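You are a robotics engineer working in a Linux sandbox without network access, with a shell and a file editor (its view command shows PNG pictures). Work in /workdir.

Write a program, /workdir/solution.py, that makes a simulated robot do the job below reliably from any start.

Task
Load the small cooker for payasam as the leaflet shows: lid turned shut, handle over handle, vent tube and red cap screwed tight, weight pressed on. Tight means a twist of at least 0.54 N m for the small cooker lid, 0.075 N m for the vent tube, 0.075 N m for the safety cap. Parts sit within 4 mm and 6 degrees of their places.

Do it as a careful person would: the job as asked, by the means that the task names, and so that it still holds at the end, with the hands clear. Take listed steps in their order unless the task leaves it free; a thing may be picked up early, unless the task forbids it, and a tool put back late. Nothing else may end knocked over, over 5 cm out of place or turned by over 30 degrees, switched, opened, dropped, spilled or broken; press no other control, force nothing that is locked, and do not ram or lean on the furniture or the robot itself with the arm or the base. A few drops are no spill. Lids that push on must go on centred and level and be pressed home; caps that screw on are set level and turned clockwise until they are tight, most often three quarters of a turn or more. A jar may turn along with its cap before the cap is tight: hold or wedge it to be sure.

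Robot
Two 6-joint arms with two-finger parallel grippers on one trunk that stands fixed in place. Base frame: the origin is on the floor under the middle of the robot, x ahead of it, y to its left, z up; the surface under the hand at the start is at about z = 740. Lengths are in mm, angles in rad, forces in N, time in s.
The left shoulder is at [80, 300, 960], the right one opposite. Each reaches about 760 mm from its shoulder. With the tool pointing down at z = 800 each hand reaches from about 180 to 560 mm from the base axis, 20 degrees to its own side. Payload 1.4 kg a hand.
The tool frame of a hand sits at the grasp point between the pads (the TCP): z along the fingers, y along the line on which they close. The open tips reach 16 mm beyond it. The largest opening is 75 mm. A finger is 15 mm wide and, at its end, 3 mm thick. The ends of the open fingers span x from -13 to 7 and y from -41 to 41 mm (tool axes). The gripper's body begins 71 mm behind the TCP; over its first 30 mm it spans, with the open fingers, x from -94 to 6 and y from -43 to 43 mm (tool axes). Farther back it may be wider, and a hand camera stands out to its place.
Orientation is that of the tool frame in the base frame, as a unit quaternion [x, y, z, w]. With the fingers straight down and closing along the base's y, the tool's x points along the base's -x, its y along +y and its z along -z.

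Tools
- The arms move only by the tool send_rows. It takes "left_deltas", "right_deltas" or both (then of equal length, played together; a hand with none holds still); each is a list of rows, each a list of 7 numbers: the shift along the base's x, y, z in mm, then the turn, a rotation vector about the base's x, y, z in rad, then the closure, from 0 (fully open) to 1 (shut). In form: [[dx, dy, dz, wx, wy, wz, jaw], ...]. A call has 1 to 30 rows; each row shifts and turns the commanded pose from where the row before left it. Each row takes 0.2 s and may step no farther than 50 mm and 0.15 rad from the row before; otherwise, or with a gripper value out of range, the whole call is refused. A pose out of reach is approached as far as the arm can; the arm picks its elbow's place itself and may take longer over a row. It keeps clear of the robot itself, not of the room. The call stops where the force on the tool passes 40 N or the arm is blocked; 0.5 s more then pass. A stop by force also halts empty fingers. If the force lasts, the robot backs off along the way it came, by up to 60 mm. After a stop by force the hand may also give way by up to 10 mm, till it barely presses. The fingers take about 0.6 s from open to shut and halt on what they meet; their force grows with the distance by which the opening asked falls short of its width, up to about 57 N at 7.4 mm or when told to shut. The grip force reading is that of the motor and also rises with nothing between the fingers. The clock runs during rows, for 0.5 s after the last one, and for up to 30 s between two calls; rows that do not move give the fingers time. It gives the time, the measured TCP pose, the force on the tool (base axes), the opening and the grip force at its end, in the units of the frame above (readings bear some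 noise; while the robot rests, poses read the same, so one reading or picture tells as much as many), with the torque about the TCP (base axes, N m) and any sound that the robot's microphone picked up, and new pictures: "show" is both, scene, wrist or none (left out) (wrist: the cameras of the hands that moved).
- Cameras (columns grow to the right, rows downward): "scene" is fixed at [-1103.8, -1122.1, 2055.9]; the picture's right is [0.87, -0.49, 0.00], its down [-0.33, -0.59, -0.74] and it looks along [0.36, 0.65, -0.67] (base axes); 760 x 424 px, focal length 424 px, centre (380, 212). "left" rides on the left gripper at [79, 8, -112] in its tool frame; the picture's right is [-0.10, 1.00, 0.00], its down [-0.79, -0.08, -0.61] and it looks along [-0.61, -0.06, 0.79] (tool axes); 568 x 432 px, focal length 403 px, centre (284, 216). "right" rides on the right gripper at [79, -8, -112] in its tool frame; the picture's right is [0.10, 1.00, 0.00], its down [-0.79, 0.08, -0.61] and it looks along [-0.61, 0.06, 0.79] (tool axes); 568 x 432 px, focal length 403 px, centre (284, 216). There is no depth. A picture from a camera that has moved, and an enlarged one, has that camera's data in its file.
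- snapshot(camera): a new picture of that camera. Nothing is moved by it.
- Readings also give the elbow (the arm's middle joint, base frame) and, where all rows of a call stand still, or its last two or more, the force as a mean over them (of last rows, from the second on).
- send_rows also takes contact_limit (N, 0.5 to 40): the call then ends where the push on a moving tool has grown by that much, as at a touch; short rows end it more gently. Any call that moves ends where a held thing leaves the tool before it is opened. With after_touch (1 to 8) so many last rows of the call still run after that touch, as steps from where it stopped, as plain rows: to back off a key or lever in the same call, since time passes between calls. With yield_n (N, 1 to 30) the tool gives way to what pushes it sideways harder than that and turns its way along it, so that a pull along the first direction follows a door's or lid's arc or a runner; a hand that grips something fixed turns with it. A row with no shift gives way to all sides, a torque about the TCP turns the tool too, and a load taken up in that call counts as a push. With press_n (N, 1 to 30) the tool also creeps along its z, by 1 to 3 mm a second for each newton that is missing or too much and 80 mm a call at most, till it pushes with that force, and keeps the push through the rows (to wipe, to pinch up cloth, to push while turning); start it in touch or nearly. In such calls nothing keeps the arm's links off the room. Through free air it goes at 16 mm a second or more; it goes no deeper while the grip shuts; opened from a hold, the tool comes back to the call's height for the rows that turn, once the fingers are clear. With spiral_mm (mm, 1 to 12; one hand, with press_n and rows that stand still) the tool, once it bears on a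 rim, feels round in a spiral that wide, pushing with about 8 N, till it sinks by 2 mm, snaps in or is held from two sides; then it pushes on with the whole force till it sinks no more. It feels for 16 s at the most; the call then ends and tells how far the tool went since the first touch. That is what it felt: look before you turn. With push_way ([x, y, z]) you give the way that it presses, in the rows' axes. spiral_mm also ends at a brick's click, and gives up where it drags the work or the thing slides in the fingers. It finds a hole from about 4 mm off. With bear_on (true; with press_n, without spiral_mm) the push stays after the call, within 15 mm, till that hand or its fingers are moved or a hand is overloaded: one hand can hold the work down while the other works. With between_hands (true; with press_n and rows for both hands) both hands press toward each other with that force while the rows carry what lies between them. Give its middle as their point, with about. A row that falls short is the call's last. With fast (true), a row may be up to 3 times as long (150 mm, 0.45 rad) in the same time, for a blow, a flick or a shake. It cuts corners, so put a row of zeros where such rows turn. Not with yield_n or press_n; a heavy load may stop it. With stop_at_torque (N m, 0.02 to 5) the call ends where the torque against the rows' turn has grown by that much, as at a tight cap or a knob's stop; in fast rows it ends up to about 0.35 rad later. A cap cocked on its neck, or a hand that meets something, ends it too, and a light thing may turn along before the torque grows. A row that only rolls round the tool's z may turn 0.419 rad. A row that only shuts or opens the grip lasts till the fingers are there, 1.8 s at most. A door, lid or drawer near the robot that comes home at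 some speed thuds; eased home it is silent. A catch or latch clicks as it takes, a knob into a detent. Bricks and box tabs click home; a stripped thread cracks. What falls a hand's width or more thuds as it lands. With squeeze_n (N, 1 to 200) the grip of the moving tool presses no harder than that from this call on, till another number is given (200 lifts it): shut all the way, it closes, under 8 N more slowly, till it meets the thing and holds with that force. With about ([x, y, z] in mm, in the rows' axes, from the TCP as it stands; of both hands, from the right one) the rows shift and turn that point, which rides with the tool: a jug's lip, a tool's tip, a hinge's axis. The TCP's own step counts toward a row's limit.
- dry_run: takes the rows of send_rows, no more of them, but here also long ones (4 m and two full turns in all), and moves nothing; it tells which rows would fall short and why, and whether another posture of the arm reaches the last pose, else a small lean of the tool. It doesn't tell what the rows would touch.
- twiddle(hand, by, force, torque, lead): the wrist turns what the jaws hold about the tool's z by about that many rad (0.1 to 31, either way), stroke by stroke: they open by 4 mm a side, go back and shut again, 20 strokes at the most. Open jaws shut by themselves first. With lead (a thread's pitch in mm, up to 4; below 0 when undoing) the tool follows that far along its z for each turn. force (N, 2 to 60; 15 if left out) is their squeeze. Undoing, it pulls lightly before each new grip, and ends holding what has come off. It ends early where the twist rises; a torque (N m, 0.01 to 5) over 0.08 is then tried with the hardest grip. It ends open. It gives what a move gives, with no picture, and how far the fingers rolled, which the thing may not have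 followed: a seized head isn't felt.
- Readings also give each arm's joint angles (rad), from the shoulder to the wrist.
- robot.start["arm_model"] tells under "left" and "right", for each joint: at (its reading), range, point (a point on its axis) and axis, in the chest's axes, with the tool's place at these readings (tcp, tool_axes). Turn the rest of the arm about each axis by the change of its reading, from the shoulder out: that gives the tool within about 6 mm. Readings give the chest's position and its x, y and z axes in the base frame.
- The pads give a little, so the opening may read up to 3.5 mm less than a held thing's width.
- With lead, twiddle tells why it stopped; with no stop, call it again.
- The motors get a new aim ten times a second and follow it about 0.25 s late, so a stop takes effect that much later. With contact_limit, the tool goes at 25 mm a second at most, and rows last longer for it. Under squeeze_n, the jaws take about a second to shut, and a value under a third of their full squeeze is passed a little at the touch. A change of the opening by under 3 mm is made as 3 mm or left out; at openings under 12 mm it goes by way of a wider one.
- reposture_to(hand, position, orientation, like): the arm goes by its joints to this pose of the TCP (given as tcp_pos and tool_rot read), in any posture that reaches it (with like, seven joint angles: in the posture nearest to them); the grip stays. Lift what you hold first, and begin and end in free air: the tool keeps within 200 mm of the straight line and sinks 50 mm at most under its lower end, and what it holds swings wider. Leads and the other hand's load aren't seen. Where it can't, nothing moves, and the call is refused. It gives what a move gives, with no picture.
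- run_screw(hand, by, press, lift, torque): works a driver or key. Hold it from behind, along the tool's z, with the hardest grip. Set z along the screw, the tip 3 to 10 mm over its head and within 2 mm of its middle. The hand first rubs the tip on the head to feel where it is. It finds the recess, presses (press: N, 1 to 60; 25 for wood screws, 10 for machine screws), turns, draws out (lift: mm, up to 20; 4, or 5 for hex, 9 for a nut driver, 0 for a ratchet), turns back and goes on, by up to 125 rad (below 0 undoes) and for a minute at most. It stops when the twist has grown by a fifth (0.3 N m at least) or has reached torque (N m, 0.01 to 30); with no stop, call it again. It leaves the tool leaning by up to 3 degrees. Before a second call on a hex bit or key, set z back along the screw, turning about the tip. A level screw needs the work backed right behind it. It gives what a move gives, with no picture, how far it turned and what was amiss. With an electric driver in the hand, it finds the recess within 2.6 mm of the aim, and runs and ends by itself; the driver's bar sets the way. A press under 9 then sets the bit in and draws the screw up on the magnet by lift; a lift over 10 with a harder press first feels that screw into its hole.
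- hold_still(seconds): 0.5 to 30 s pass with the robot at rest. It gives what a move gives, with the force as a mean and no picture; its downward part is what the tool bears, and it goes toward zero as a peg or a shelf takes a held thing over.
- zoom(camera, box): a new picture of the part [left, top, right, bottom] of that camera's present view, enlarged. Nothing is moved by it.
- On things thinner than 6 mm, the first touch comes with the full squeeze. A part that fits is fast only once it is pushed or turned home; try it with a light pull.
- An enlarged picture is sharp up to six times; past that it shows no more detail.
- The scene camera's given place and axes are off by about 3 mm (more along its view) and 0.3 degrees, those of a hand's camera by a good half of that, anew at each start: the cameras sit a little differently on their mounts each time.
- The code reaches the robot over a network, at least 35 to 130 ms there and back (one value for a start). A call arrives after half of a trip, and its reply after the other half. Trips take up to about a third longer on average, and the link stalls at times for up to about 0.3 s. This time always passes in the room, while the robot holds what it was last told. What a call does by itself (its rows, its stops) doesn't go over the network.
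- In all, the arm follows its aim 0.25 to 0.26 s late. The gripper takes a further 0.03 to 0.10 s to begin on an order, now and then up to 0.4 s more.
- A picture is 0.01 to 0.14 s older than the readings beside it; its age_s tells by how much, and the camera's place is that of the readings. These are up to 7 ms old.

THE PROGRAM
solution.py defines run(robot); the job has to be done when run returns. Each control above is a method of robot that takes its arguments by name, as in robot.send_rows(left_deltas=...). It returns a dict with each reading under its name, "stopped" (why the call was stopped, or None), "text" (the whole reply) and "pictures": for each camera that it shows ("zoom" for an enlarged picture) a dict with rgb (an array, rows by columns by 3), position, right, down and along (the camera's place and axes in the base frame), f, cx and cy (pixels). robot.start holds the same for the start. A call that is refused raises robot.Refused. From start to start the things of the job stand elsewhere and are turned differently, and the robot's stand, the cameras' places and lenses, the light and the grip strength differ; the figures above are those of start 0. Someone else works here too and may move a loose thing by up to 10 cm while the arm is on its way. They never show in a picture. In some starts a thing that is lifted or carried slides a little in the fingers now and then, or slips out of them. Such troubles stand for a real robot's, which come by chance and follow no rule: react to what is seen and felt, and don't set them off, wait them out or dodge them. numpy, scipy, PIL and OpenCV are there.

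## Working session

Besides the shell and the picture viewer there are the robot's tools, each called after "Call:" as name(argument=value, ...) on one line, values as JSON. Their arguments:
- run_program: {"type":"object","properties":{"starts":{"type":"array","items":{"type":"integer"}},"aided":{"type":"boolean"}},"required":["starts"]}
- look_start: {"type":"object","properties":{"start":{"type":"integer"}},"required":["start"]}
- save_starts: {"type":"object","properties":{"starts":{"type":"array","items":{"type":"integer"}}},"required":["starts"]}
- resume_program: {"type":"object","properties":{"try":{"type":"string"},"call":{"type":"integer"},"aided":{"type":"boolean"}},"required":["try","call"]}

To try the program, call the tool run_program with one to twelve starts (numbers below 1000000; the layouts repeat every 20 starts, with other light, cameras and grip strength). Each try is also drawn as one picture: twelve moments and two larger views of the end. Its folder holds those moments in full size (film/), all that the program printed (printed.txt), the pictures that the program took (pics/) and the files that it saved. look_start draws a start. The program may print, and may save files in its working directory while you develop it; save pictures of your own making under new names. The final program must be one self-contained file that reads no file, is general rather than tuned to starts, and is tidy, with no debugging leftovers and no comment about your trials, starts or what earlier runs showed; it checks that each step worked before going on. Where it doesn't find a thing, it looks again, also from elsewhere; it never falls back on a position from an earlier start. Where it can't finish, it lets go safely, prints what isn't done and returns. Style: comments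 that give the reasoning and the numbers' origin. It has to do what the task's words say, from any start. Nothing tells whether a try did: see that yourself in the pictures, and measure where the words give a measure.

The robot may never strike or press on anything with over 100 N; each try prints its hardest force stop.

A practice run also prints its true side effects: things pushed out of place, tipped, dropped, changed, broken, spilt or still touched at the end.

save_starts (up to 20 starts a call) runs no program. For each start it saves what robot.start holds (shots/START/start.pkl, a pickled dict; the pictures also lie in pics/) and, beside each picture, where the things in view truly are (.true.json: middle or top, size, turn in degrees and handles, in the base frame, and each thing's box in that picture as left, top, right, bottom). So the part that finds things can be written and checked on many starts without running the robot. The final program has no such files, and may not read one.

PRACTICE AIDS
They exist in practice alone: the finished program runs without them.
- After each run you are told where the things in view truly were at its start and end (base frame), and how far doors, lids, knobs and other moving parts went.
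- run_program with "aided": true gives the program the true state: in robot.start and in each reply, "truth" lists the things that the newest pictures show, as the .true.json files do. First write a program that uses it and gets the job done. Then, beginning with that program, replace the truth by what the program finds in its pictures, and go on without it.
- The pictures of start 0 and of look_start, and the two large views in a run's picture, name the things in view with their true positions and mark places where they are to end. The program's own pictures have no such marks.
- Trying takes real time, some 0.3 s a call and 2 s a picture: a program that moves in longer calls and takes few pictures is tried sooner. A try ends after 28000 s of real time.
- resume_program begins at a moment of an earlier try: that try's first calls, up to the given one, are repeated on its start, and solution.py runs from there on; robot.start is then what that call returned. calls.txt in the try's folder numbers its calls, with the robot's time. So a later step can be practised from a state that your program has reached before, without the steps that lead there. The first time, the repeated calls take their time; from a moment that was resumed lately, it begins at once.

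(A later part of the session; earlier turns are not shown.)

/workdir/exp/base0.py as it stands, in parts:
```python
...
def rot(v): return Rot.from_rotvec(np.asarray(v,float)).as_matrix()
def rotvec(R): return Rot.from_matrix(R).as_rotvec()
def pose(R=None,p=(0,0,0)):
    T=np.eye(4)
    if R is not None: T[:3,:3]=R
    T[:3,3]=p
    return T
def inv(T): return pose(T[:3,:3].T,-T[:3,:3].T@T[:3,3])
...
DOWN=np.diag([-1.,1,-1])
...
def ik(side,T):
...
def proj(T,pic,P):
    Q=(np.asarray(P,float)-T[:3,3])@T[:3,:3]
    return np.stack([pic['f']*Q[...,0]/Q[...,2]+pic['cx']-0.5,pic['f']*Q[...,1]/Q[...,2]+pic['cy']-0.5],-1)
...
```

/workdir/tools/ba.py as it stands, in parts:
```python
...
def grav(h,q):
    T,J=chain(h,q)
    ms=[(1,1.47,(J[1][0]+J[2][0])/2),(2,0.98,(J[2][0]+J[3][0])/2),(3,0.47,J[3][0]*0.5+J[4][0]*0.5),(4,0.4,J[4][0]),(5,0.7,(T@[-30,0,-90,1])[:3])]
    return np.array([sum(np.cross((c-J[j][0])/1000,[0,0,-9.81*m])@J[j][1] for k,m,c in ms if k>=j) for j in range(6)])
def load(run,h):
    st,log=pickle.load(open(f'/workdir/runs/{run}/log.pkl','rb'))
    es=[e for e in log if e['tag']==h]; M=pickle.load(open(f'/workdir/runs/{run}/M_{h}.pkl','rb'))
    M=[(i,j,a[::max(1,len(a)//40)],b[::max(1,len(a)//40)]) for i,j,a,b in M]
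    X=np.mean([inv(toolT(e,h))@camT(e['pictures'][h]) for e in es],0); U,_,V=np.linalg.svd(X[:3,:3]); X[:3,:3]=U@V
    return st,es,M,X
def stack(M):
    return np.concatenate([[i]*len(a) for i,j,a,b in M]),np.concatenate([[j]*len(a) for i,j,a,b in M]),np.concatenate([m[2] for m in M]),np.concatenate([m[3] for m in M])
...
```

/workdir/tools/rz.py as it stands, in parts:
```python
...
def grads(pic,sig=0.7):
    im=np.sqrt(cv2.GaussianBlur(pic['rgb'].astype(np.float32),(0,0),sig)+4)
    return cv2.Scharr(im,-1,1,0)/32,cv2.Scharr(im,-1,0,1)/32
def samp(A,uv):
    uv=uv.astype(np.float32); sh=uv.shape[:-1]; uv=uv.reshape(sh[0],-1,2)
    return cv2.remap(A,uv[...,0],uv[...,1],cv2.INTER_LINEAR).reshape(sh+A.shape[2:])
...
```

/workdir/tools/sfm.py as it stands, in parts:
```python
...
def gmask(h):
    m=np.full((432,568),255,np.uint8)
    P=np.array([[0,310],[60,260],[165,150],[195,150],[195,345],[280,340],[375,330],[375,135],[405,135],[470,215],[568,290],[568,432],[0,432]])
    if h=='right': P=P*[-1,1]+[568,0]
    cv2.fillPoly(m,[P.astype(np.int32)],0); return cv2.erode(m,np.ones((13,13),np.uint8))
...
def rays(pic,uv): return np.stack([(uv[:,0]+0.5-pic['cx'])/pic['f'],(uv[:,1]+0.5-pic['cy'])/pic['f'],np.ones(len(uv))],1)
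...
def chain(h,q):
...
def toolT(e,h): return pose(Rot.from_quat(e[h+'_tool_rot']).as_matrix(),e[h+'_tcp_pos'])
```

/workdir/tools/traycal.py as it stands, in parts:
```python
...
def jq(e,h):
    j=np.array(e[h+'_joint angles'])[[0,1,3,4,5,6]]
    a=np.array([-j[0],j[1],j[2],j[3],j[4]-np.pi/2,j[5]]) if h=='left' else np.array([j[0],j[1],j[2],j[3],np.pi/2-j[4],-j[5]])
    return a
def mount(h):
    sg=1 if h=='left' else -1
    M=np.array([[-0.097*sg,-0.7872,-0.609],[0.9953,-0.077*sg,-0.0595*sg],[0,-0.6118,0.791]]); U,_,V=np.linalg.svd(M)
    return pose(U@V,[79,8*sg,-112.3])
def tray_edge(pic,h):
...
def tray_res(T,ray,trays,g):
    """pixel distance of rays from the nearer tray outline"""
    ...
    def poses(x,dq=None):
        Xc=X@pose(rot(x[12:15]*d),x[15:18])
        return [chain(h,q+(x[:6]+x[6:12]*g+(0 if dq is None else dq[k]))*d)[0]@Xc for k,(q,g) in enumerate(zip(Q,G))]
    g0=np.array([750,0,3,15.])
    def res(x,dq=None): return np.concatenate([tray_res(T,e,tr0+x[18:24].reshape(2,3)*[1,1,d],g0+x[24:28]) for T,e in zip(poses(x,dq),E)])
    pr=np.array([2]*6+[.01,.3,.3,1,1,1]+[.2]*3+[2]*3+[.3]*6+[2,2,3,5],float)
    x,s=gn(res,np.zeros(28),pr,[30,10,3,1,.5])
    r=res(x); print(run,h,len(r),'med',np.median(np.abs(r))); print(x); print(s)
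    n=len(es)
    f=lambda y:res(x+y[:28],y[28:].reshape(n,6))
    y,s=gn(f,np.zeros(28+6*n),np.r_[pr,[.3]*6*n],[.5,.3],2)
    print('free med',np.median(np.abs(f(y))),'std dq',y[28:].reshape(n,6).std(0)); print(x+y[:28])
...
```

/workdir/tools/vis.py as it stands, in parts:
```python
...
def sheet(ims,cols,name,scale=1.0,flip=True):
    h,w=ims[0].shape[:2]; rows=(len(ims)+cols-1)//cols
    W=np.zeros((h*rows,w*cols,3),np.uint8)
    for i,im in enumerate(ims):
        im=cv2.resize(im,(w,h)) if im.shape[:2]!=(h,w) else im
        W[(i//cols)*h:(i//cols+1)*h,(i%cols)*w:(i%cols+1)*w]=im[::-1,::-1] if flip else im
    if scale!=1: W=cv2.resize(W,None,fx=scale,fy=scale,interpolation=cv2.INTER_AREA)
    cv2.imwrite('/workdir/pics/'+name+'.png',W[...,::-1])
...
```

```bash
cd /workdir; cat > tools/full.py <<'E'
from rz import *
import sys
CIRC={'dal pan':[(54.5,780),(52,780)],'jaggery pan':[(54.5,780),(52,780)],'rubber gasket':[(69.9,753),(85,753)],'small cooker':[(73.5,862),(86,862)],'cooker grid':[(60,762),(57,762)],'pan cover':[(56,753)],'small cooker lid':[(92.5,762)]}
FIXZ={'dal pan','jaggery pan','cooker grid'}
def run(run):
    st,log=pickle.load(open(f'/workdir/runs/{run}/log.pkl','rb'))
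    tr={t['name']:t for t in st['truth']}
    tr0=np.array([[*t['centre'][:2],np.radians(t['yaw']+90)] for t in st['truth'] if t['name']=='green tray'])
    V=[]
    for h in('right','left'):
        for e,T in zip([e for e in log if e['tag']==h],pickle.load(open(f'/workdir/runs/{run}/B_{h}.pkl','rb'))[4]):
            pic=e['pictures'][h]; V.append(dict(e=e,h=h,pic=pic,T=T,g=grads(pic,0.6),m=gmask(h),tray=rays(pic,tray_edge(pic,h)[0][::2])))
    names=list(CIRC); x0=[];pr=[];idx={}
    for n in names:
        t=tr[n]; y=np.radians(t['yaw']); off={'small cooker':37,'small cooker lid':48}.get(n,0); c=np.array(t['centre'][:2])-off*np.array([np.cos(y),np.sin(y)])
        idx[n]=len(x0); x0+=[*c,CIRC[n][0][1]]+[r for r,z in CIRC[n]]; pr+=[3 if off else .3]*2+[.3 if n in FIXZ else 3]+[1.5]*len(CIRC[n])
    it0=len(x0); x0+=[*tr0.ravel(),749,1,1,15]; pr+=[.5,.5,.01]*2+[2,2,2,5]
    x0=np.array(x0,float);pr=np.array(pr); x=x0.copy(); nx=len(x); a=np.arange(90)*2*np.pi/90; e=np.stack([np.cos(a),np.sin(a),0*a],1); t=np.stack([-np.sin(a),np.cos(a),0*a],1)
    for it,(w,sc) in enumerate([(5,2),(4,1.5),(3,1),(2,.7),(2,.5),(1.5,.4),(1.5,.3),(1.5,.3),(1.5,.3),(1.5,.3)]):
        N=nx+6*len(V); H=np.zeros((N,N)); g=np.zeros(N); allr=[]
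        H[:nx,:nx]+=np.diag(1/pr**2); g[:nx]+=(x-x0)/pr**2
        def add(f,cols,k,wt):
            T=V[k]['T']; r=f(T,x); J=[]
            for c in cols: y=x.copy(); y[c]+=1e-4; J.append((f(T,y)-r)/1e-4)
            for c in range(6): d=np.zeros(6); d[c]=1e-4; J.append((f(T@pose(rot(d[3:]/57.3),d[:3]),x)-r)/1e-4)
            J=np.stack(J,1); W=wt/(1+(r/sc)**2)**2/sc**2*.3; I=np.r_[cols,nx+6*k+np.arange(6)]
            H[np.ix_(I,I)]+=J.T@(J*W[:,None]); g[I]+=J.T@(r*W); return r
        for k,v in enumerate(V):
            I=nx+6*k+np.arange(6); H[I,I]+=[1/9]*3+[1]*3; pic=v['pic']
            add(lambda T,x:tray_res(T,v['tray'],x[it0:it0+6].reshape(2,3),x[it0+6:it0+10]),np.arange(it0,it0+10),k,.5)
            for n in names:
                i=idx[n]; nc=len(CIRC[n])
                if (x[i:i+3]-v['T'][:3,3])@v['T'][:3,2]<150 or np.linalg.norm(x[i:i+3]-v['T'][:3,3])>560: continue
                for c in range(nc):
                    P=lambda x:x[i:i+3]+x[i+3+c]*e
                    uv=proj(v['T'],pic,P(x)); d=proj(v['T'],pic,P(x)+t)-uv; d/=np.linalg.norm(d,axis=1,keepdims=True); nn=np.stack([d[:,1],-d[:,0]],1)
                    o=np.arange(-w-.5,w+.6,.25); U=uv[:,None]+nn[:,None]*o[None,:,None]
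                    G=np.linalg.norm(samp(v['g'][0],U)*nn[:,None,:1]+samp(v['g'][1],U)*nn[:,None,1:],axis=-1)
                    G=cv2.GaussianBlur(G,(5,1),1.2)
                    pk=(G[:,1:-1]>G[:,2:])&(G[:,1:-1]>=G[:,:-2])&(G[:,1:-1]>.5)
                    s=np.where(pk,np.sqrt(G[:,1:-1])*np.exp(-.5*(o[1:-1]/w*1.3)**2),0); j=s.argmax(1)+1; R=np.arange(len(j))
                    ok=(s.max(1)>0)&(samp(v['m'],uv[:,None])[:,0]>250)
                    if ok.sum()<15: continue
                    A,B,C=G[R,j-1],G[R,j],G[R,j+1]; oo=o[j]+.25*.5*(A-C)/np.minimum(A-2*B+C,-1e-6); E=(uv+nn*oo[:,None])[ok]
                    allr.append(add(lambda T,x:((proj(T,pic,P(x)[ok])-E)*nn[ok]).sum(1),np.array([i,i+1,i+2,i+3+c]),k,1))
        d=-np.linalg.solve(H,g); x+=d[:nx]
        for k,v in enumerate(V): dd=d[nx+6*k:nx+6*k+6]; v['T']=v['T']@pose(rot(dd[3:]/57.3),dd[:3])
    print('med',np.median(np.abs(np.concatenate(allr))))
    for n in names: i=idx[n]; print(n,(x[i:i+2]-x0[i:i+2]),x[i+2:i+3+len(CIRC[n])])
    print('tray',x[it0+6:])
    S=np.linalg.inv(H)
    pickle.dump([(v['h'],(jq(v['e'],v['h'])+ik(v['h'],toolT(v['e'],v['h'])))/2,v['T'],S[nx+6*k:nx+6*k+6,nx+6*k:nx+6*k+6]) for k,v in enumerate(V)],open(f'/workdir/runs/{run}/F.pkl','wb'))
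for r in sys.argv[1:]: run(r)
E
time python3 tools/full.py 005_start0 005_start9
cat > tools/errm.py <<'E'
from rz import *
for run in ('005_start0','005_start9'):
    F=pickle.load(open(f'/workdir/runs/{run}/F.pkl','rb'))
    for h in('right','left'):
        f=[v for v in F if v[0]==h]; X=mount(h); d=np.radians(1)
        G=[grav(h,v[1]) for v in f]
        def E(x,k):
            v=f[k]; T=chain(h,v[1]+(x[:6]+x[6:12]*G[k])*d)[0]@X@pose(rot(x[12:15]*d),x[15:18]); T[:3,3]+=x[18:21]
            D=inv(v[2])@T; return np.r_[D[:3,3],rotvec(D[:3,:3])/d]
        L=[np.linalg.cholesky(np.linalg.inv(v[3]+np.diag([.3]*3+[.08]*3)**2)).T for v in f]
        pr=np.array([3]*6+[.01,.3,.3,1,1,1]+[.2]*3+[1.5]*3+[.01]*3,float)
        r=least_squares(lambda x:np.r_[np.concatenate([L[k]@E(x,k) for k in range(len(f))]),x/pr],np.zeros(21),loss='soft_l1')
        R=np.array([E(r.x,k) for k in range(len(f))])
        print(run,h,r.x[:18],'\n  res',np.median(np.abs(R),0)*1.48,'meas sd',np.median([np.sqrt(np.diag(v[3])) for v in f],0))
        if run=='005_start0' and h=='right':
            for k,v in enumerate(f):
                qt=ik(h,v[2]@inv(X@pose(rot(r.x[12:15]*d),r.x[15:18]))); print((qt-v[1])/d,G[k][1:],np.sign(v[1]-f[k-1][1]).astype(int))
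E
python3 tools/errm.py
```

```text
med 0.17280484389915973
dal pan [ 0.24 -0.23] [780.25  53.16  52.63]
jaggery pan [0.36 0.26] [780.25  52.61  52.59]
rubber gasket [-0.23  0.01] [753.79  69.87  84.68]
small cooker [ 3.17 -0.35] [861.35  75.12  87.49]
cooker grid [-0.3  -0.06] [761.47  60.08  60.08]
pan cover [0.01 0.14] [752.57  56.07]
small cooker lid [0.   0.03] [761.4   92.95]
tray [749.62   0.18   1.69  14.99]
med 0.1557518334029375
dal pan [0.2  0.03] [780.36  52.63  52.57]
jaggery pan [0.42 0.27] [780.23  52.78  52.75]
rubber gasket [-0.24 -0.11] [753.85  69.89  84.76]
small cooker [3.95 0.05] [860.88  75.19  86.38]
cooker grid [-0.56 -0.17] [761.25  60.22  60.22]
pan cover [0.07 0.28] [752.55  56.1 ]
small cooker lid [ 1.06 -1.33] [761.08  92.94]
tray [749.55  -0.29   1.45  15.74]
005_start0 right [-1.15  0.5  -1.74  0.76  2.89 -1.75 -0.   -0.04  0.24  0.05 -0.25 -0.42 -0.49  0.04  0.1  -1.31 -2.26  6.83] 
  res [1.4  1.42 1.11 0.12 0.27 0.16] meas sd [0.65 0.56 0.33 0.07 0.08 0.05]
[-0.88  0.61 -1.07  1.23  2.75 -1.8 ] [ 7.51  5.1   0.   -0.08  0.01] [-1  1 -1  1  1  1]
[-1.01  0.68 -0.93  1.04  2.95 -1.75] [ 7.42  5.04 -0.01 -0.07  0.01] [-1 -1 -1  1 -1  1]
[-1.39  0.39 -0.98  1.15  3.22 -1.53] [ 7.15  5.16  0.08  0.08 -0.01] [ 1 -1  1 -1 -1 -1]
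[-0.71 -1.16  1.66 -0.82  2.34 -2.47] [ 7.05  5.05 -0.05  0.1  -0.  ] [-1  1  1  1  1  1]
[-0.68  0.49 -0.62  0.63  3.08 -2.13] [ 5.71  4.99 -0.09  0.04 -0.01] [-1 -1  1  1 -1 -1]
[-1.55  0.12 -0.61  0.62  2.5  -1.58] [ 6.18  4.93 -0.17  0.07  0.01] [ 1  1  1 -1  1  1]
[-1.51  1.64 -2.26  2.22  3.57 -0.94] [ 5.16  5.15  0.08 -0.22  0.03] [-1 -1  1 -1  1 -1]
[-1.06  0.3  -0.67  0.78  3.02 -1.64] [ 9.71  5.11  0.06 -0.04 -0.01] [-1  1 -1  1 -1  1]
[-1.5  -0.31  0.31  0.17  3.06 -1.65] [ 4.74  5.21  0.2   0.06 -0.01] [ 1 -1  1 -1 -1 -1]
[-1.34  0.09 -0.23  0.61  2.99 -1.71] [ 7.14  5.26  0.17  0.05 -0.01] [ 1  1 -1 -1  1 -1]
[-1.24  0.33 -0.42  0.76  2.99 -1.82] [ 3.43  5.32  0.22  0.06 -0.01] [ 1 -1  1 -1 -1 -1]
[-0.68  0.05 -0.44  0.85  2.3  -2.51] [ 5.88  5.27  0.18 -0.01  0.01] [ 1  1 -1  1 -1 -1]
[-1.27  0.92 -1.17  1.06  2.89 -1.39] [ 8.17  5.2   0.1  -0.02 -0.01] [-1  1 -1  1  1  1]
[-1.03  0.07  0.04  0.46  2.77 -1.93] [ 5.66  5.22  0.12  0.08 -0.01] [ 1 -1  1 -1 -1 -1]
[-1.16  0.32  0.01  0.48  2.59 -2.01] [ 3.5   5.28  0.18  0.11 -0.02] [ 1 -1  1 -1 -1  1]
[-0.82  0.39 -0.25  0.62  2.81 -2.08] [ 3.17  5.42  0.33 -0.11  0.02] [-1 -1  1 -1  1  1]
[-1.24  0.36 -0.78  0.72  2.76 -1.75] [ 7.83  4.73 -0.35 -0.11  0.02] [ 1  1 -1  1  1  1]
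[-0.95 -0.01 -0.13  0.65  2.93 -1.8 ] [ 7.89  5.24  0.14  0.06 -0.01] [-1 -1 -1 -1 -1  1]
[-1.05  0.09 -0.23  0.66  2.97 -1.69] [ 5.8   5.18  0.08  0.16 -0.02] [ 1 -1  1  1 -1 -1]
[-1.1   0.66 -1.05  1.29  2.68 -1.59] [ 4.88  5.14  0.05 -0.04  0.01] [-1 -1  1  1  1  1]
[-1.07  0.86 -0.74  0.9   2.59 -2.13] [ 1.96  5.41  0.42 -0.    0.03] [ 1 -1  1 -1 -1 -1]
[-2.18  0.07 -0.39  0.95  2.99 -0.41] [ 2.72  5.07  0.03  0.   -0.  ] [-1  1 -1  1  1  1]
[-1.2   0.4  -0.62  0.62  3.02 -1.58] [ 6.54  5.53  0.5   0.2  -0.02] [-1  1 -1 -1 -1  1]
[-2.14 -0.18  0.21  0.39  3.43 -0.79] [ 1.51  5.47  0.44 -0.07  0.03] [ 1 -1  1  1  1 -1]
005_start0 left [-0.61 -1.16  2.82 -2.02  0.41 -0.33 -0.    0.03 -0.21  0.75  0.07  1.26 -0.   -0.11 -0.07 -0.1   1.6  -1.24] 
  res [1.13 1.71 0.89 0.27 0.16 0.19] meas sd [0.7  0.6  0.35 0.07 0.08 0.05]
005_start9 right [ 0.13  0.35 -1.66  1.47  1.18  3.94  0.   -0.01  0.21  0.32  0.5   0.48 -0.01  0.09  0.13 -2.12 -0.4   0.47] 
  res [0.71 0.71 0.81 0.16 0.19 0.1 ] meas sd [0.54 0.52 0.32 0.07 0.07 0.05]
005_start9 left [-1.99 -6.41  9.24 -9.1   1.04  3.01 -0.    0.27 -0.4   1.25  1.41  0.52 -0.06 -0.15 -0.07 -0.82  6.98 -7.2 ] 
  res [4.02 4.57 1.88 0.46 0.34 0.18] meas sd [0.76 0.62 0.36 0.07 0.09 0.05]
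real	0m7.779s
user	0m7.736s
sys	0m0.386s
```

```bash
cd /workdir; cat > tools/errm2.py <<'E'
from rz import *
for run,h in (('005_start9','left'),('005_start0','right')):
    F=pickle.load(open(f'/workdir/runs/{run}/F.pkl','rb'))
    f=[v for v in F if v[0]==h]; X=mount(h); d=np.radians(1)
    for v in f[:16]:
        T=chain(h,v[1])[0]; Tt=v[2]@inv(X)
        print(T[:3,3].round(),(v[1]/d).round(),'dp',(Tt-T)[:3,3].round(1),'rb',(rotvec(Tt[:3,:3]@T[:3,:3].T)/d).round(1),'rt',(rotvec(T[:3,:3].T@Tt[:3,:3])/d).round(1))
E
python3 tools/errm2.py
```

```text
[504. 124. 967.] [ -9.  37.  66.  66. -24.  86.] dp [-0.2 -3.7  3.8] rb [ 0.1 -5.8  1.1] rt [ 5.5 -1.5  1.5]
[ 296.  239. 1023.] [-27.  -6. 102.  75.  14. -15.] dp [ -2.5 -14.8   2.4] rb [-2.9 -5.9  1.3] rt [-1.9 -5.8 -2.8]
[421. 150. 965.] [-31.  26.  77.  70.  10. -44.] dp [ -5.9 -14.2   2.4] rb [-2.9 -5.6  1.4] rt [-4.6 -3.9 -2.5]
[375. 225. 986.] [ -8.  19.  82.  78. -14. -16.] dp [ 1.  -6.1  0.3] rb [-0.2 -6.1  1.3] rt [-2.3 -5.8  0.2]
[324.  64. 970.] [-32.  21.  83.  73. -11.  42.] dp [ -2.3 -13.6  -0.5] rb [-2.5 -5.4  1.2] rt [ 3.5 -4.9 -0. ]
[ 299.  165. 1036.] [-39.   4.  88.  81.  12. -13.] dp [ -6.2 -19.1   0.3] rb [-3.8 -5.2  1.3] rt [-1.7 -5.8 -2.5]
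[ 347.  243. 1012.] [-14.  -1.  98.  69.  -5. -45.] dp [-1. -9.  7.] rb [-1.3 -6.   1.4] rt [-4.8 -4.1 -0.7]
[316. 232. 978.] [-11.   5.  99.  73. -11. -20.] dp [ 1.2 -8.3  0.7] rb [-0.7 -6.2  1.1] rt [-2.6 -5.7  0.2]
[330.  69. 969.] [-39.  28.  72.  80.  -3.   4.] dp [ -5.3 -17.7  -2.9] rb [-3.4 -5.1  1.1] rt [-0.2 -6.2 -0.8]
[ 316.  129. 1004.] [-26.  11.  87.  75. -14.   2.] dp [ -1.6 -13.    0.9] rb [-2.1 -5.7  1.2] rt [-0.5 -6.2  0.4]
[322. 174. 999.] [-26.   6.  93.  72.  -1.  -4.] dp [ -1.1 -13.7   1.9] rb [-2.4 -5.6  1.3] rt [-0.9 -6.1 -1.1]
[405. 172. 980.] [-22.  16.  86.  66.  -7. -46.] dp [ -4.4 -12.6   5.6] rb [-2.  -5.8  1.2] rt [-5.  -3.8 -0.4]
[284.  90. 979.] [-41.   5.  99.  63.  -2.   8.] dp [ -5.6 -18.4   3.4] rb [-3.7 -4.7  1.1] rt [ 0.4 -6.  -0.8]
[501. 112. 992.] [ -9.  44.  51.  81. -28.  89.] dp [ 3.  -1.9  5.5] rb [-0.7 -5.1 -0.1] rt [ 4.5 -0.2  2.5]
[ 430.  217. 1016.] [  4.  20.  80.  76. -26.  71.] dp [-3.2  3.3  2.3] rb [ 0.8 -6.1  1.1] rt [ 5.6 -2.4  1.7]
[ 427.   77. 1069.] [-22.  20.  66.  79. -11. 109.] dp [-4.  -6.3  9.9] rb [-1.9 -5.8  1.2] rt [6.1 1.3 0.1]
[ 298. -532.  962.] [-47.  17.  89.  73.  18.  56.] dp [ 6.9  4.4 -2.3] rb [ 3.1 -1.6 -2.6] rt [-2.1 -2.5  2.9]
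[ 279. -549. 1005.] [-51.  16.  79.  83.  17.  66.] dp [ 6.9  4.5 -3.4] rb [ 3.2 -1.9 -2.7] rt [-1.7 -3.   3. ]
[ 379. -356.  994.] [ -7.  14.  85.  75. -14. -35.] dp [ 2.1 -1.7 -3.8] rb [ 3.1 -0.7 -2.5] rt [-2.1  2.   2.8]
[ 351. -411.  981.] [-13.  14.  89.  76.  -3.  51.] dp [-1.3  6.6 -8.8] rb [ 2.6 -1.2 -3.2] rt [-1.4 -2.5  3.2]
[ 276. -428. 1003.] [-28.   5.  94.  81.  -6.  -9.] dp [ 5.8  3.4 -5.7] rb [ 2.7 -1.6 -2.8] rt [-3.1  0.6  2.8]
[ 311. -403.  982.] [-15.   8.  96.  81.   1.  59.] dp [ 1.1  3.3 -5.2] rb [ 2.7 -0.7 -3.4] rt [-1.6 -2.7  3.2]
[ 318. -398.  968.] [-38.   0. 111.  63.  17. -47.] dp [ 5.9 -2.3  1.6] rb [ 3.6 -0.9 -2.3] rt [-1.7  2.8  2.9]
[ 379. -584.  972.] [-42.  33.  63.  82.  15.  98.] dp [ 3.2  5.5 -3.8] rb [ 3.3 -1.6 -2.5] rt [ 0.2 -3.5  2.8]
[ 255. -512. 1031.] [-41.  -3.  96.  80.   4.  93.] dp [ 2.   5.8 -7.3] rb [ 3.1 -2.1 -2.7] rt [-0.1 -3.4  3.2]
[ 308. -551.  989.] [-40.  13.  88.  72.   4.  76.] dp [ 2.5  4.2 -6.5] rb [ 3.2 -1.9 -2.6] rt [-1.2 -3.1  3.1]
[ 234. -451.  966.] [-34. -13. 119.  63.  -0.  39.] dp [ 5.3  4.3 -6.1] rb [ 3.3 -1.7 -2.4] rt [-2.7 -1.7  3.1]
[ 373. -217.  964.] [ 12.   4. 103.  66.  -9. -96.] dp [-0.1 -1.3 -3.3] rb [ 2.   0.4 -3. ] rt [0.7 1.6 3.2]
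[ 399. -478.  964.] [-27.  20.  83.  73.  12.  94.] dp [ 2.6  4.3 -5.8] rb [ 3.6 -0.4 -2.5] rt [-0.4 -3.3  2.9]
[ 345. -311.  987.] [  1.   3.  99.  71. -16. -42.] dp [ 1.2 -0.2 -6.3] rb [ 2.8 -0.3 -2.5] rt [-1.5  1.9  2.8]
[ 282. -305.  982.] [  7. -12. 115.  67. -16. -21.] dp [ 1.9  1.  -7.5] rb [ 2.8  0.1 -2.6] rt [-1.9  1.4  3. ]
[ 282. -366.  991.] [-26. -15. 116.  63.   8. -21.] dp [ 5.5  3.  -3.4] rb [ 3.2 -0.9 -2.2] rt [-2.3  1.1  3.1]
```

```bash
cd /workdir; python3 - <<'E'
import re
s=open('tools/traycal.py').read()
s=s.replace("return [chain(h,q+(x[:6]","return [pose(None,x[28:31])@chain(h,q+(x[:6]").replace("[2,2,3,5],float)","[2,2,3,5]+[15]*3,float)").replace("np.zeros(28)","np.zeros(31)").replace("y[:28]","y[:31]").replace("y[28:]","y[31:]").replace("np.zeros(28+","np.zeros(31+").replace("; print(s)","")
s=s.replace("[2]*6+[.01,.3,.3,1,1,1]","[1,1,1,4,4,4]+[.01,.1,.1,.5,.5,.5]")
open('tools/traycal.py','w').write(s)
s=open('tools/full.py').read()
s=s.replace("for c in range(nc):\n","for c in range(nc):\n                    if n=='cooker grid' and c==1: continue\n")
s=s.replace("E=(uv+nn*oo[:,None])[ok]","E=(uv+nn*oo[:,None])[ok]\n                    if 'pan' in n and nc==2: continue")
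open('tools/full.py','w').write(s)
s=open('tools/errm.py').read()
s=s.replace("[.01]*3,float","[20]*3,float").replace("r.x[:18]","r.x").replace("[3]*6+","[1,1,1,4,4,4]+")
s=s[:s.index("        if run==")]
s+="""        q=ik(h,pose(DOWN,[308,300 if h=='left' else -300,1010])); x=r.x
        print('  home err',chain(h,q+(x[:6]+x[6:12]*grav(h,q))*d)[0][:3,3]+x[18:21]-chain(h,q)[0][:3,3])
"""
open('tools/errm.py','w').write(s)
E
python3 tools/traycal.py; python3 tools/full.py 005_start0 005_start9; python3 tools/errm.py
```

```text
005_start0 right 1598 med 0.7576034181129521
[-0.62 -0.97  0.7   0.18  2.92 -2.1   0.    0.06  0.15  0.1   0.65 -0.01 -0.16  0.1   0.1  -0.73  2.54 -1.99  0.01 -0.02  0.04 -0.01  0.02  0.11 -0.92  0.2   0.97 -1.53 10.3  -8.04 -2.38]
free med 0.16065355682398152 std dq [0.08 0.05 0.05 0.07 0.13 0.09]
[-0.68 -0.8   0.64 -0.22  2.93 -2.37  0.    0.04  0.15  0.12  0.33  0.01 -0.31 -0.01 -0.01  0.42  2.92 -0.18 -0.   -0.04  0.06  0.    0.05 -0.02 -1.22  0.18  1.11 -0.71  5.3  -5.69 -3.84]
005_start0 left 1532 med 0.3447980807153689
[ 0.17 -1.33  0.96 -1.95 -0.31 -1.04  0.    0.09  0.16  0.27  0.66  0.25 -0.08 -0.04 -0.03  0.19 -0.52  1.28 -0.04  0.03 -0.41  0.04 -0.03 -0.01 -1.5   1.44  2.06 -0.56  1.47  0.32  1.48]
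free med 0.07430281238493275 std dq [0.07 0.09 0.06 0.09 0.1  0.09]
[ 0.41 -0.62  0.74 -2.18  0.12 -1.19  0.    0.03  0.15  0.48  0.46  0.29 -0.04 -0.1  -0.1   0.84 -0.07  0.94 -0.02  0.01 -0.33  0.03 -0.01 -0.01 -1.11  0.55  0.73  0.19 -3.88 -3.16  2.9 ]
005_start9 right 1961 med 0.5687872943804774
[-0.23 -0.88  0.39  1.13  0.96  4.2   0.    0.05  0.11  0.34  1.09 -0.13  0.06  0.14  0.17 -2.71  0.47 -3.42  0.01 -0.07  0.01 -0.01  0.07  0.12 -0.61 -0.37 -0.81 -0.01  9.53  1.94  0.37]
free med 0.11417586175716332 std dq [0.1  0.05 0.05 0.05 0.1  0.06]
[-0.08 -0.3   0.24  0.78  1.19  3.94  0.    0.02  0.1   0.38  0.89 -0.11 -0.01  0.08  0.09 -1.41  1.17 -2.95  0.01 -0.04  0.12 -0.01  0.04  0.02 -3.01 -0.1  -1.75  0.12  5.42 -0.34 -2.29]
005_start9 left 1205 med 0.41202570376712416
[  0.15  -1.53   0.76  -6.11   0.05   1.24   0.     0.11   0.03   0.35   1.36   0.21  -0.42   0.04   0.05  -0.92  -1.8    0.64   0.     0.01  -0.09   0.    -0.01   0.01   0.05   1.94  -0.41   0.36
 -18.58   0.01  -0.96]
free med 0.0728585080474165 std dq [0.1  0.07 0.06 0.06 0.07 0.1 ]
[  0.24  -0.84   0.74  -6.63   0.43   1.05   0.     0.06   0.03   0.31   1.2    0.24  -0.2    0.01   0.02  -0.59  -0.03   1.18  -0.    -0.    -0.19   0.01   0.    -0.03   0.05   0.65  -1.41   0.82
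 -24.37  -2.66   2.32]
med 0.12255288212210728
dal pan [0. 0.] [780.   54.5  52. ]
jaggery pan [0. 0.] [780.   54.5  52. ]
rubber gasket [-0.01  0.07] [754.55  69.89  84.7 ]
small cooker [5.18 0.32] [861.8   75.27  86.64]
cooker grid [-0.08 -0.07] [761.86  60.17  57.  ]
pan cover [-0.01 -0.  ] [752.96  56.14]
small cooker lid [-0.17  0.29] [761.77  93.07]
tray [750.13   0.02   1.69  14.77]
med 0.11170499671922204
dal pan [0. 0.] [780.   54.5  52. ]
jaggery pan [0. 0.] [780.   54.5  52. ]
rubber gasket [ 0.01 -0.  ] [754.42  69.99  84.88]
small cooker [4.79 0.53] [861.96  74.9   86.26]
cooker grid [-0.21  0.04] [761.85  60.34  57.  ]
pan cover [0.06 0.02] [753.16  56.2 ]
small cooker lid [ 0.48 -0.88] [761.71  93.11]
tray [750.3   -0.57   1.67  15.5 ]
005_start0 right [-0.6  -0.81 -0.4   1.55  2.95 -2.45  0.    0.04 -0.    0.37  0.23  0.39 -0.32 -0.07 -0.11  1.23 -0.24  2.5   5.35 -6.08 -6.7 ] 
  res [1.35 2.06 0.65 0.24 0.27 0.16] meas sd [0.97 1.05 0.57 0.13 0.13 0.08]
  home err [ 0.07  1.82 -1.36]
005_start0 left [ 0.34 -0.48  0.71 -1.54  0.28 -1.2  -0.    0.01 -0.01  0.55  0.07  1.16  0.02 -0.07 -0.07  0.46  0.62 -0.25 -5.55 -3.44 -0.04] 
  res [0.59 1.17 0.42 0.17 0.15 0.19] meas sd [0.74 0.65 0.38 0.08 0.09 0.05]
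  home err [-1.78 -0.2  -1.89]
005_start9 right [-0.09 -0.36 -0.27  1.22  1.14  3.98 -0.    0.02  0.12  0.44  0.72  0.21 -0.05  0.06  0.1  -1.48 -0.47 -1.42  5.04  1.03  1.12] 
  res [1.06 1.37 0.61 0.24 0.25 0.1 ] meas sd [0.95 0.83 0.5  0.1  0.13 0.07]
  home err [-1.12  0.89  1.97]
005_start9 left [  0.22  -0.72   0.35  -6.23   0.6    1.1    0.     0.04  -0.01   0.34   1.02   2.31   0.06  -0.02   0.01  -0.52   0.93   1.06 -26.25  -3.54   1.93] 
  res [0.89 0.97 0.6  0.11 0.18 0.13] meas sd [0.77 0.67 0.39 0.08 0.1  0.06]
  home err [-1.33 -1.63 -0.65]
```

```bash
cd /workdir; cat > tools/errm3.py <<'E'
from rz import *
d=np.radians(1)
D=[]
for run in ('005_start0','005_start9'):
    F=pickle.load(open(f'/workdir/runs/{run}/F.pkl','rb'))
    for h in('right','left'):
        f=[v for v in F if v[0]==h]
        D.append((h,f,[grav(h,v[1]) for v in f],[np.linalg.cholesky(np.linalg.inv(v[3]+np.diag([.2]*3+[.05]*3)**2)).T for v in f]))
def fit(feat,sd,name):
  tot=0
  for h,f,G,L in D:
    X=mount(h); q0=ik(h,pose(DOWN,[308,300 if h=='left' else -300,1010]))
    Fe=[feat(f[k][1],G[k],f[k-1][1] if k else q0) for k in range(len(f))]
    def E(x,k):
        v=f[k]; T=chain(h,v[1]+(x[:6]+x[6:12]*G[k]+Fe[k]@x[21:])*d)[0]@X@pose(rot(x[12:15]*d),x[15:18]); T[:3,3]+=x[18:21]
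        Dd=inv(v[2])@T; return np.r_[Dd[:3,3],rotvec(Dd[:3,:3])/d]
    n=Fe[0].shape[1]; pr=np.array([1,1,1,4,4,4]+[.01,.1,.1,1,1,1]+[.2]*3+[1.5]*3+[20]*3+[sd]*n,float)
    r=least_squares(lambda x:np.r_[np.concatenate([L[k]@E(x,k) for k in range(len(f))]),x/pr],np.zeros(21+n),loss='soft_l1')
    print(name,h,round(r.cost),r.x[7:12],r.x[21:])
fit(lambda q,g,qp:np.zeros((6,1)),1,'none')
fit(lambda q,g,qp:np.diag(np.sign(q-qp)),.3,'dir')
fit(lambda q,g,qp:np.diag(np.tanh(g/0.03))[:,3:],.3,'gsign')
fit(lambda q,g,qp:np.diag(q),1,'scale')
fit(lambda q,g,qp:np.hstack([np.diag(np.sin(2*q)),np.diag(np.cos(2*q))]),.4,'sin2')
E
python3 tools/errm3.py
```

```text
none right 122 [0.04 0.01 0.34 0.3  0.5 ] [0.]
none left 129 [ 0.02 -0.    0.51  0.09  1.29] [0.]
none right 105 [0.02 0.04 0.5  0.87 0.19] [0.]
none left 140 [ 0.04 -0.    0.4   1.05  3.13] [0.]
dir right 97 [ 0.03  0.03  0.16 -0.15  0.07] [-0.12 -0.07 -0.03 -0.02 -0.08 -0.06]
dir left 118 [-0.03 -0.03  0.27  0.2  -0.03] [-0.04  0.03 -0.07 -0.04  0.01 -0.07]
dir right 94 [0.01 0.04 0.31 0.35 0.1 ] [-0.07  0.01 -0.01 -0.05 -0.08  0.  ]
dir left 125 [ 0.02 -0.06  0.3   1.07  0.31] [-0.05  0.05  0.   -0.03 -0.02 -0.09]
gsign right 120 [0.04 0.   0.15 0.79 0.05] [ 0.06 -0.05  0.05]
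gsign left 121 [ 0.01 -0.01  0.14 -0.6   0.06] [0.09 0.12 0.11]
gsign right 100 [0.02 0.01 0.24 0.04 0.07] [0.1  0.09 0.01]
gsign left 137 [ 0.04 -0.01  0.38  0.79  0.04] [0.   0.02 0.18]
scale right 116 [-0.01  0.01  0.35  2.24  0.25] [-0.12  0.08 -0.24 -0.36  1.2  -0.06]
scale left 112 [-0.08 -0.05  0.21  3.63  0.21] [ 0.23  0.48 -0.54 -1.42  1.97 -0.07]
scale right 101 [0.03 0.02 0.27 1.77 1.08] [ 0.02 -0.17 -0.09 -0.43  0.64  0.07]
scale left 128 [-0.05 -0.02  0.31  1.7   0.18] [ 0.07  0.67 -0.18 -0.78  0.26 -0.14]
sin2 right 114 [0.   0.02 0.5  1.88 0.52] [ 0.01  0.05  0.17  0.03  0.49 -0.05 -0.07  0.45  0.1   0.07  0.05 -0.05]
sin2 left 107 [-0.04 -0.08  0.33  3.08  1.09] [ 0.08  0.12  0.09  0.74  0.8   0.01  0.14  0.04 -0.43 -0.01  0.7   0.09]
sin2 right 96 [0.   0.02 0.31 1.5  0.06] [-0.14  0.02  0.06  0.38  0.26  0.03  0.2   0.06 -0.08 -0.1   0.07 -0.12]
sin2 left 124 [ 0.01 -0.08  0.46  1.63  1.17] [ 0.09 -0.32  0.29  0.06  0.12 -0.01  0.04 -0.86 -0.85  0.35  0.21  0.13]
```

```bash
cd /workdir
python3 - <<'E'
import sys; sys.path.insert(0,'tools')
from rz import *
out=[]
for h in('left','right'):
    ims=[pickle.load(open(f'shots/{s}/start.pkl','rb'))['pictures'][h] for s in range(20)]
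    pic=ims[0]; A=np.array([p['rgb'] for p in ims]).astype(float)
    sat=(A.max(-1)-A.min(-1))/(A.max(-1)+5); gp=((sat<0.25)&(A.max(-1)<120)).mean(0)
    gp=cv2.GaussianBlur(gp,(0,0),1); X=mount(h)
    im=np.clip(np.median(A,0)*1.5,0,255).astype(np.uint8)
    for v in (155,165,175,185,200,220,240,260,280,300,320):
        r=gp[v]>0.55; c=np.nonzero(r[1:]!=r[:-1])[0]+.5; o=[]
        for u in c:
            d=X[:3,:3]@rays(pic,np.array([[u,v]]))[0]; enter=r[int(u+1)]; leftside=u<284
            if enter==leftside: P=X[:3,3]+d*(7-79)/d[0]; o.append(f'out({u:.0f}) y{P[1]:.1f} z{P[2]:.1f}')
            else: y=-37.5 if leftside else 37.5; P=X[:3,3]+d*(y-X[1,3])/d[1]; o.append(f'in({u:.0f}) x{P[0]:.1f} z{P[2]:.1f}')
        if h=='left' or v%40==0: print(h,v,' | '.join(o))
    cs,_=cv2.findContours((gp>.55).astype(np.uint8),cv2.RETR_LIST,cv2.CHAIN_APPROX_NONE); cv2.drawContours(im,cs,-1,(255,0,255),1)
    out.append(im)
st,log=pickle.load(open('runs/006_start0/log.pkl','rb'))
e=[e for e in log if e['tag']=='grip_side'][0]; out.append(cv2.resize(np.clip(e['pictures']['left']['rgb'][0:216,140:424]*2.,0,255).astype(np.uint8),(568,432),interpolation=cv2.INTER_CUBIC)[::-1,::-1])
sheet(out,3,'a',flip=False)
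E
```

```text
left 155 in(386) x5.4 z13.7 | out(404) y42.8 z10.0 | in(448) x35.2 z-39.4 | out(452) y58.1 z7.3 | in(456) x37.4 z-43.3 | out(464) y61.5 z6.7 | in(468) x40.2 z-48.3 | out(494) y71.0 z5.1
left 165 in(386) x1.0 z14.2 | out(412) y43.8 z3.1 | in(458) x36.4 z-45.4 | out(462) y59.1 z0.6 | in(470) x39.1 z-49.9 | out(480) y64.4 z-0.3
left 175 out(168) y-40.6 z10.0 | in(182) x2.7 z16.4 | in(384) x-3.6 z14.8 | out(422) y45.0 z-3.3 | in(468) x37.2 z-50.3 | out(474) y60.3 z-5.7 | in(502) x43.7 z-60.7 | out(506) y69.6 z-7.1
left 185 out(160) y-41.5 z3.7 | in(184) x-1.2 z15.4 | in(386) x-6.3 z12.1 | out(432) y46.7 z-9.3 | in(496) x41.5 z-60.1 | out(508) y67.7 z-12.4
left 200 out(148) y-43.4 z-4.9 | in(188) x-7.0 z13.9 | in(386) x-10.9 z9.0 | out(450) y49.4 z-17.5 | in(492) x38.5 z-59.8 | out(502) y63.3 z-19.4 | in(544) x46.7 z-71.3 | out(546) y74.6 z-21.0 | in(550) x47.6 z-72.5 | out(552) y75.8 z-21.1
left 220 out(132) y-45.7 z-15.2 | in(188) x-12.7 z8.6 | in(390) x-14.0 z1.0 | out(470) y51.7 z-27.1
left 240 out(98) y-53.6 z-23.6 | in(102) x24.4 z-45.2 | out(106) y-50.8 z-23.9 | in(190) x-19.2 z4.4 | in(392) x-19.2 z-4.0 | out(498) y55.5 z-35.7
left 260 out(88) y-53.3 z-32.0 | in(190) x-23.0 z-2.7 | in(396) x-21.9 z-11.3 | out(522) y57.9 z-43.2
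left 280 out(66) y-56.4 z-39.2 | in(188) x-26.7 z-9.4 | in(400) x-25.7 z-17.2 | out(546) y60.1 z-49.8
left 300 out(44) y-59.0 z-45.7 | in(186) x-29.3 z-16.7 | in(404) x-28.2 z-23.9 | out(562) y60.5 z-55.6
left 320 out(26) y-60.5 z-51.7 | in(186) x-33.6 z-22.2 | in(406) x-31.7 z-29.3
right 200 out(130) y-45.9 z-17.1 | in(180) x-9.8 z7.5 | in(380) x-7.0 z13.9 | out(418) y43.4 z-4.9
right 240 out(76) y-53.8 z-35.5 | in(174) x-19.2 z-4.0 | in(378) x-17.5 z2.4 | out(458) y50.2 z-24.0
right 280 out(26) y-58.9 z-49.7 | in(166) x-24.6 z-18.3 | in(380) x-25.8 z-10.3 | out(502) y56.4 z-39.2
right 320 in(160) x-30.5 z-30.2 | in(380) x-33.6 z-22.2 | out(540) y60.5 z-51.7
```

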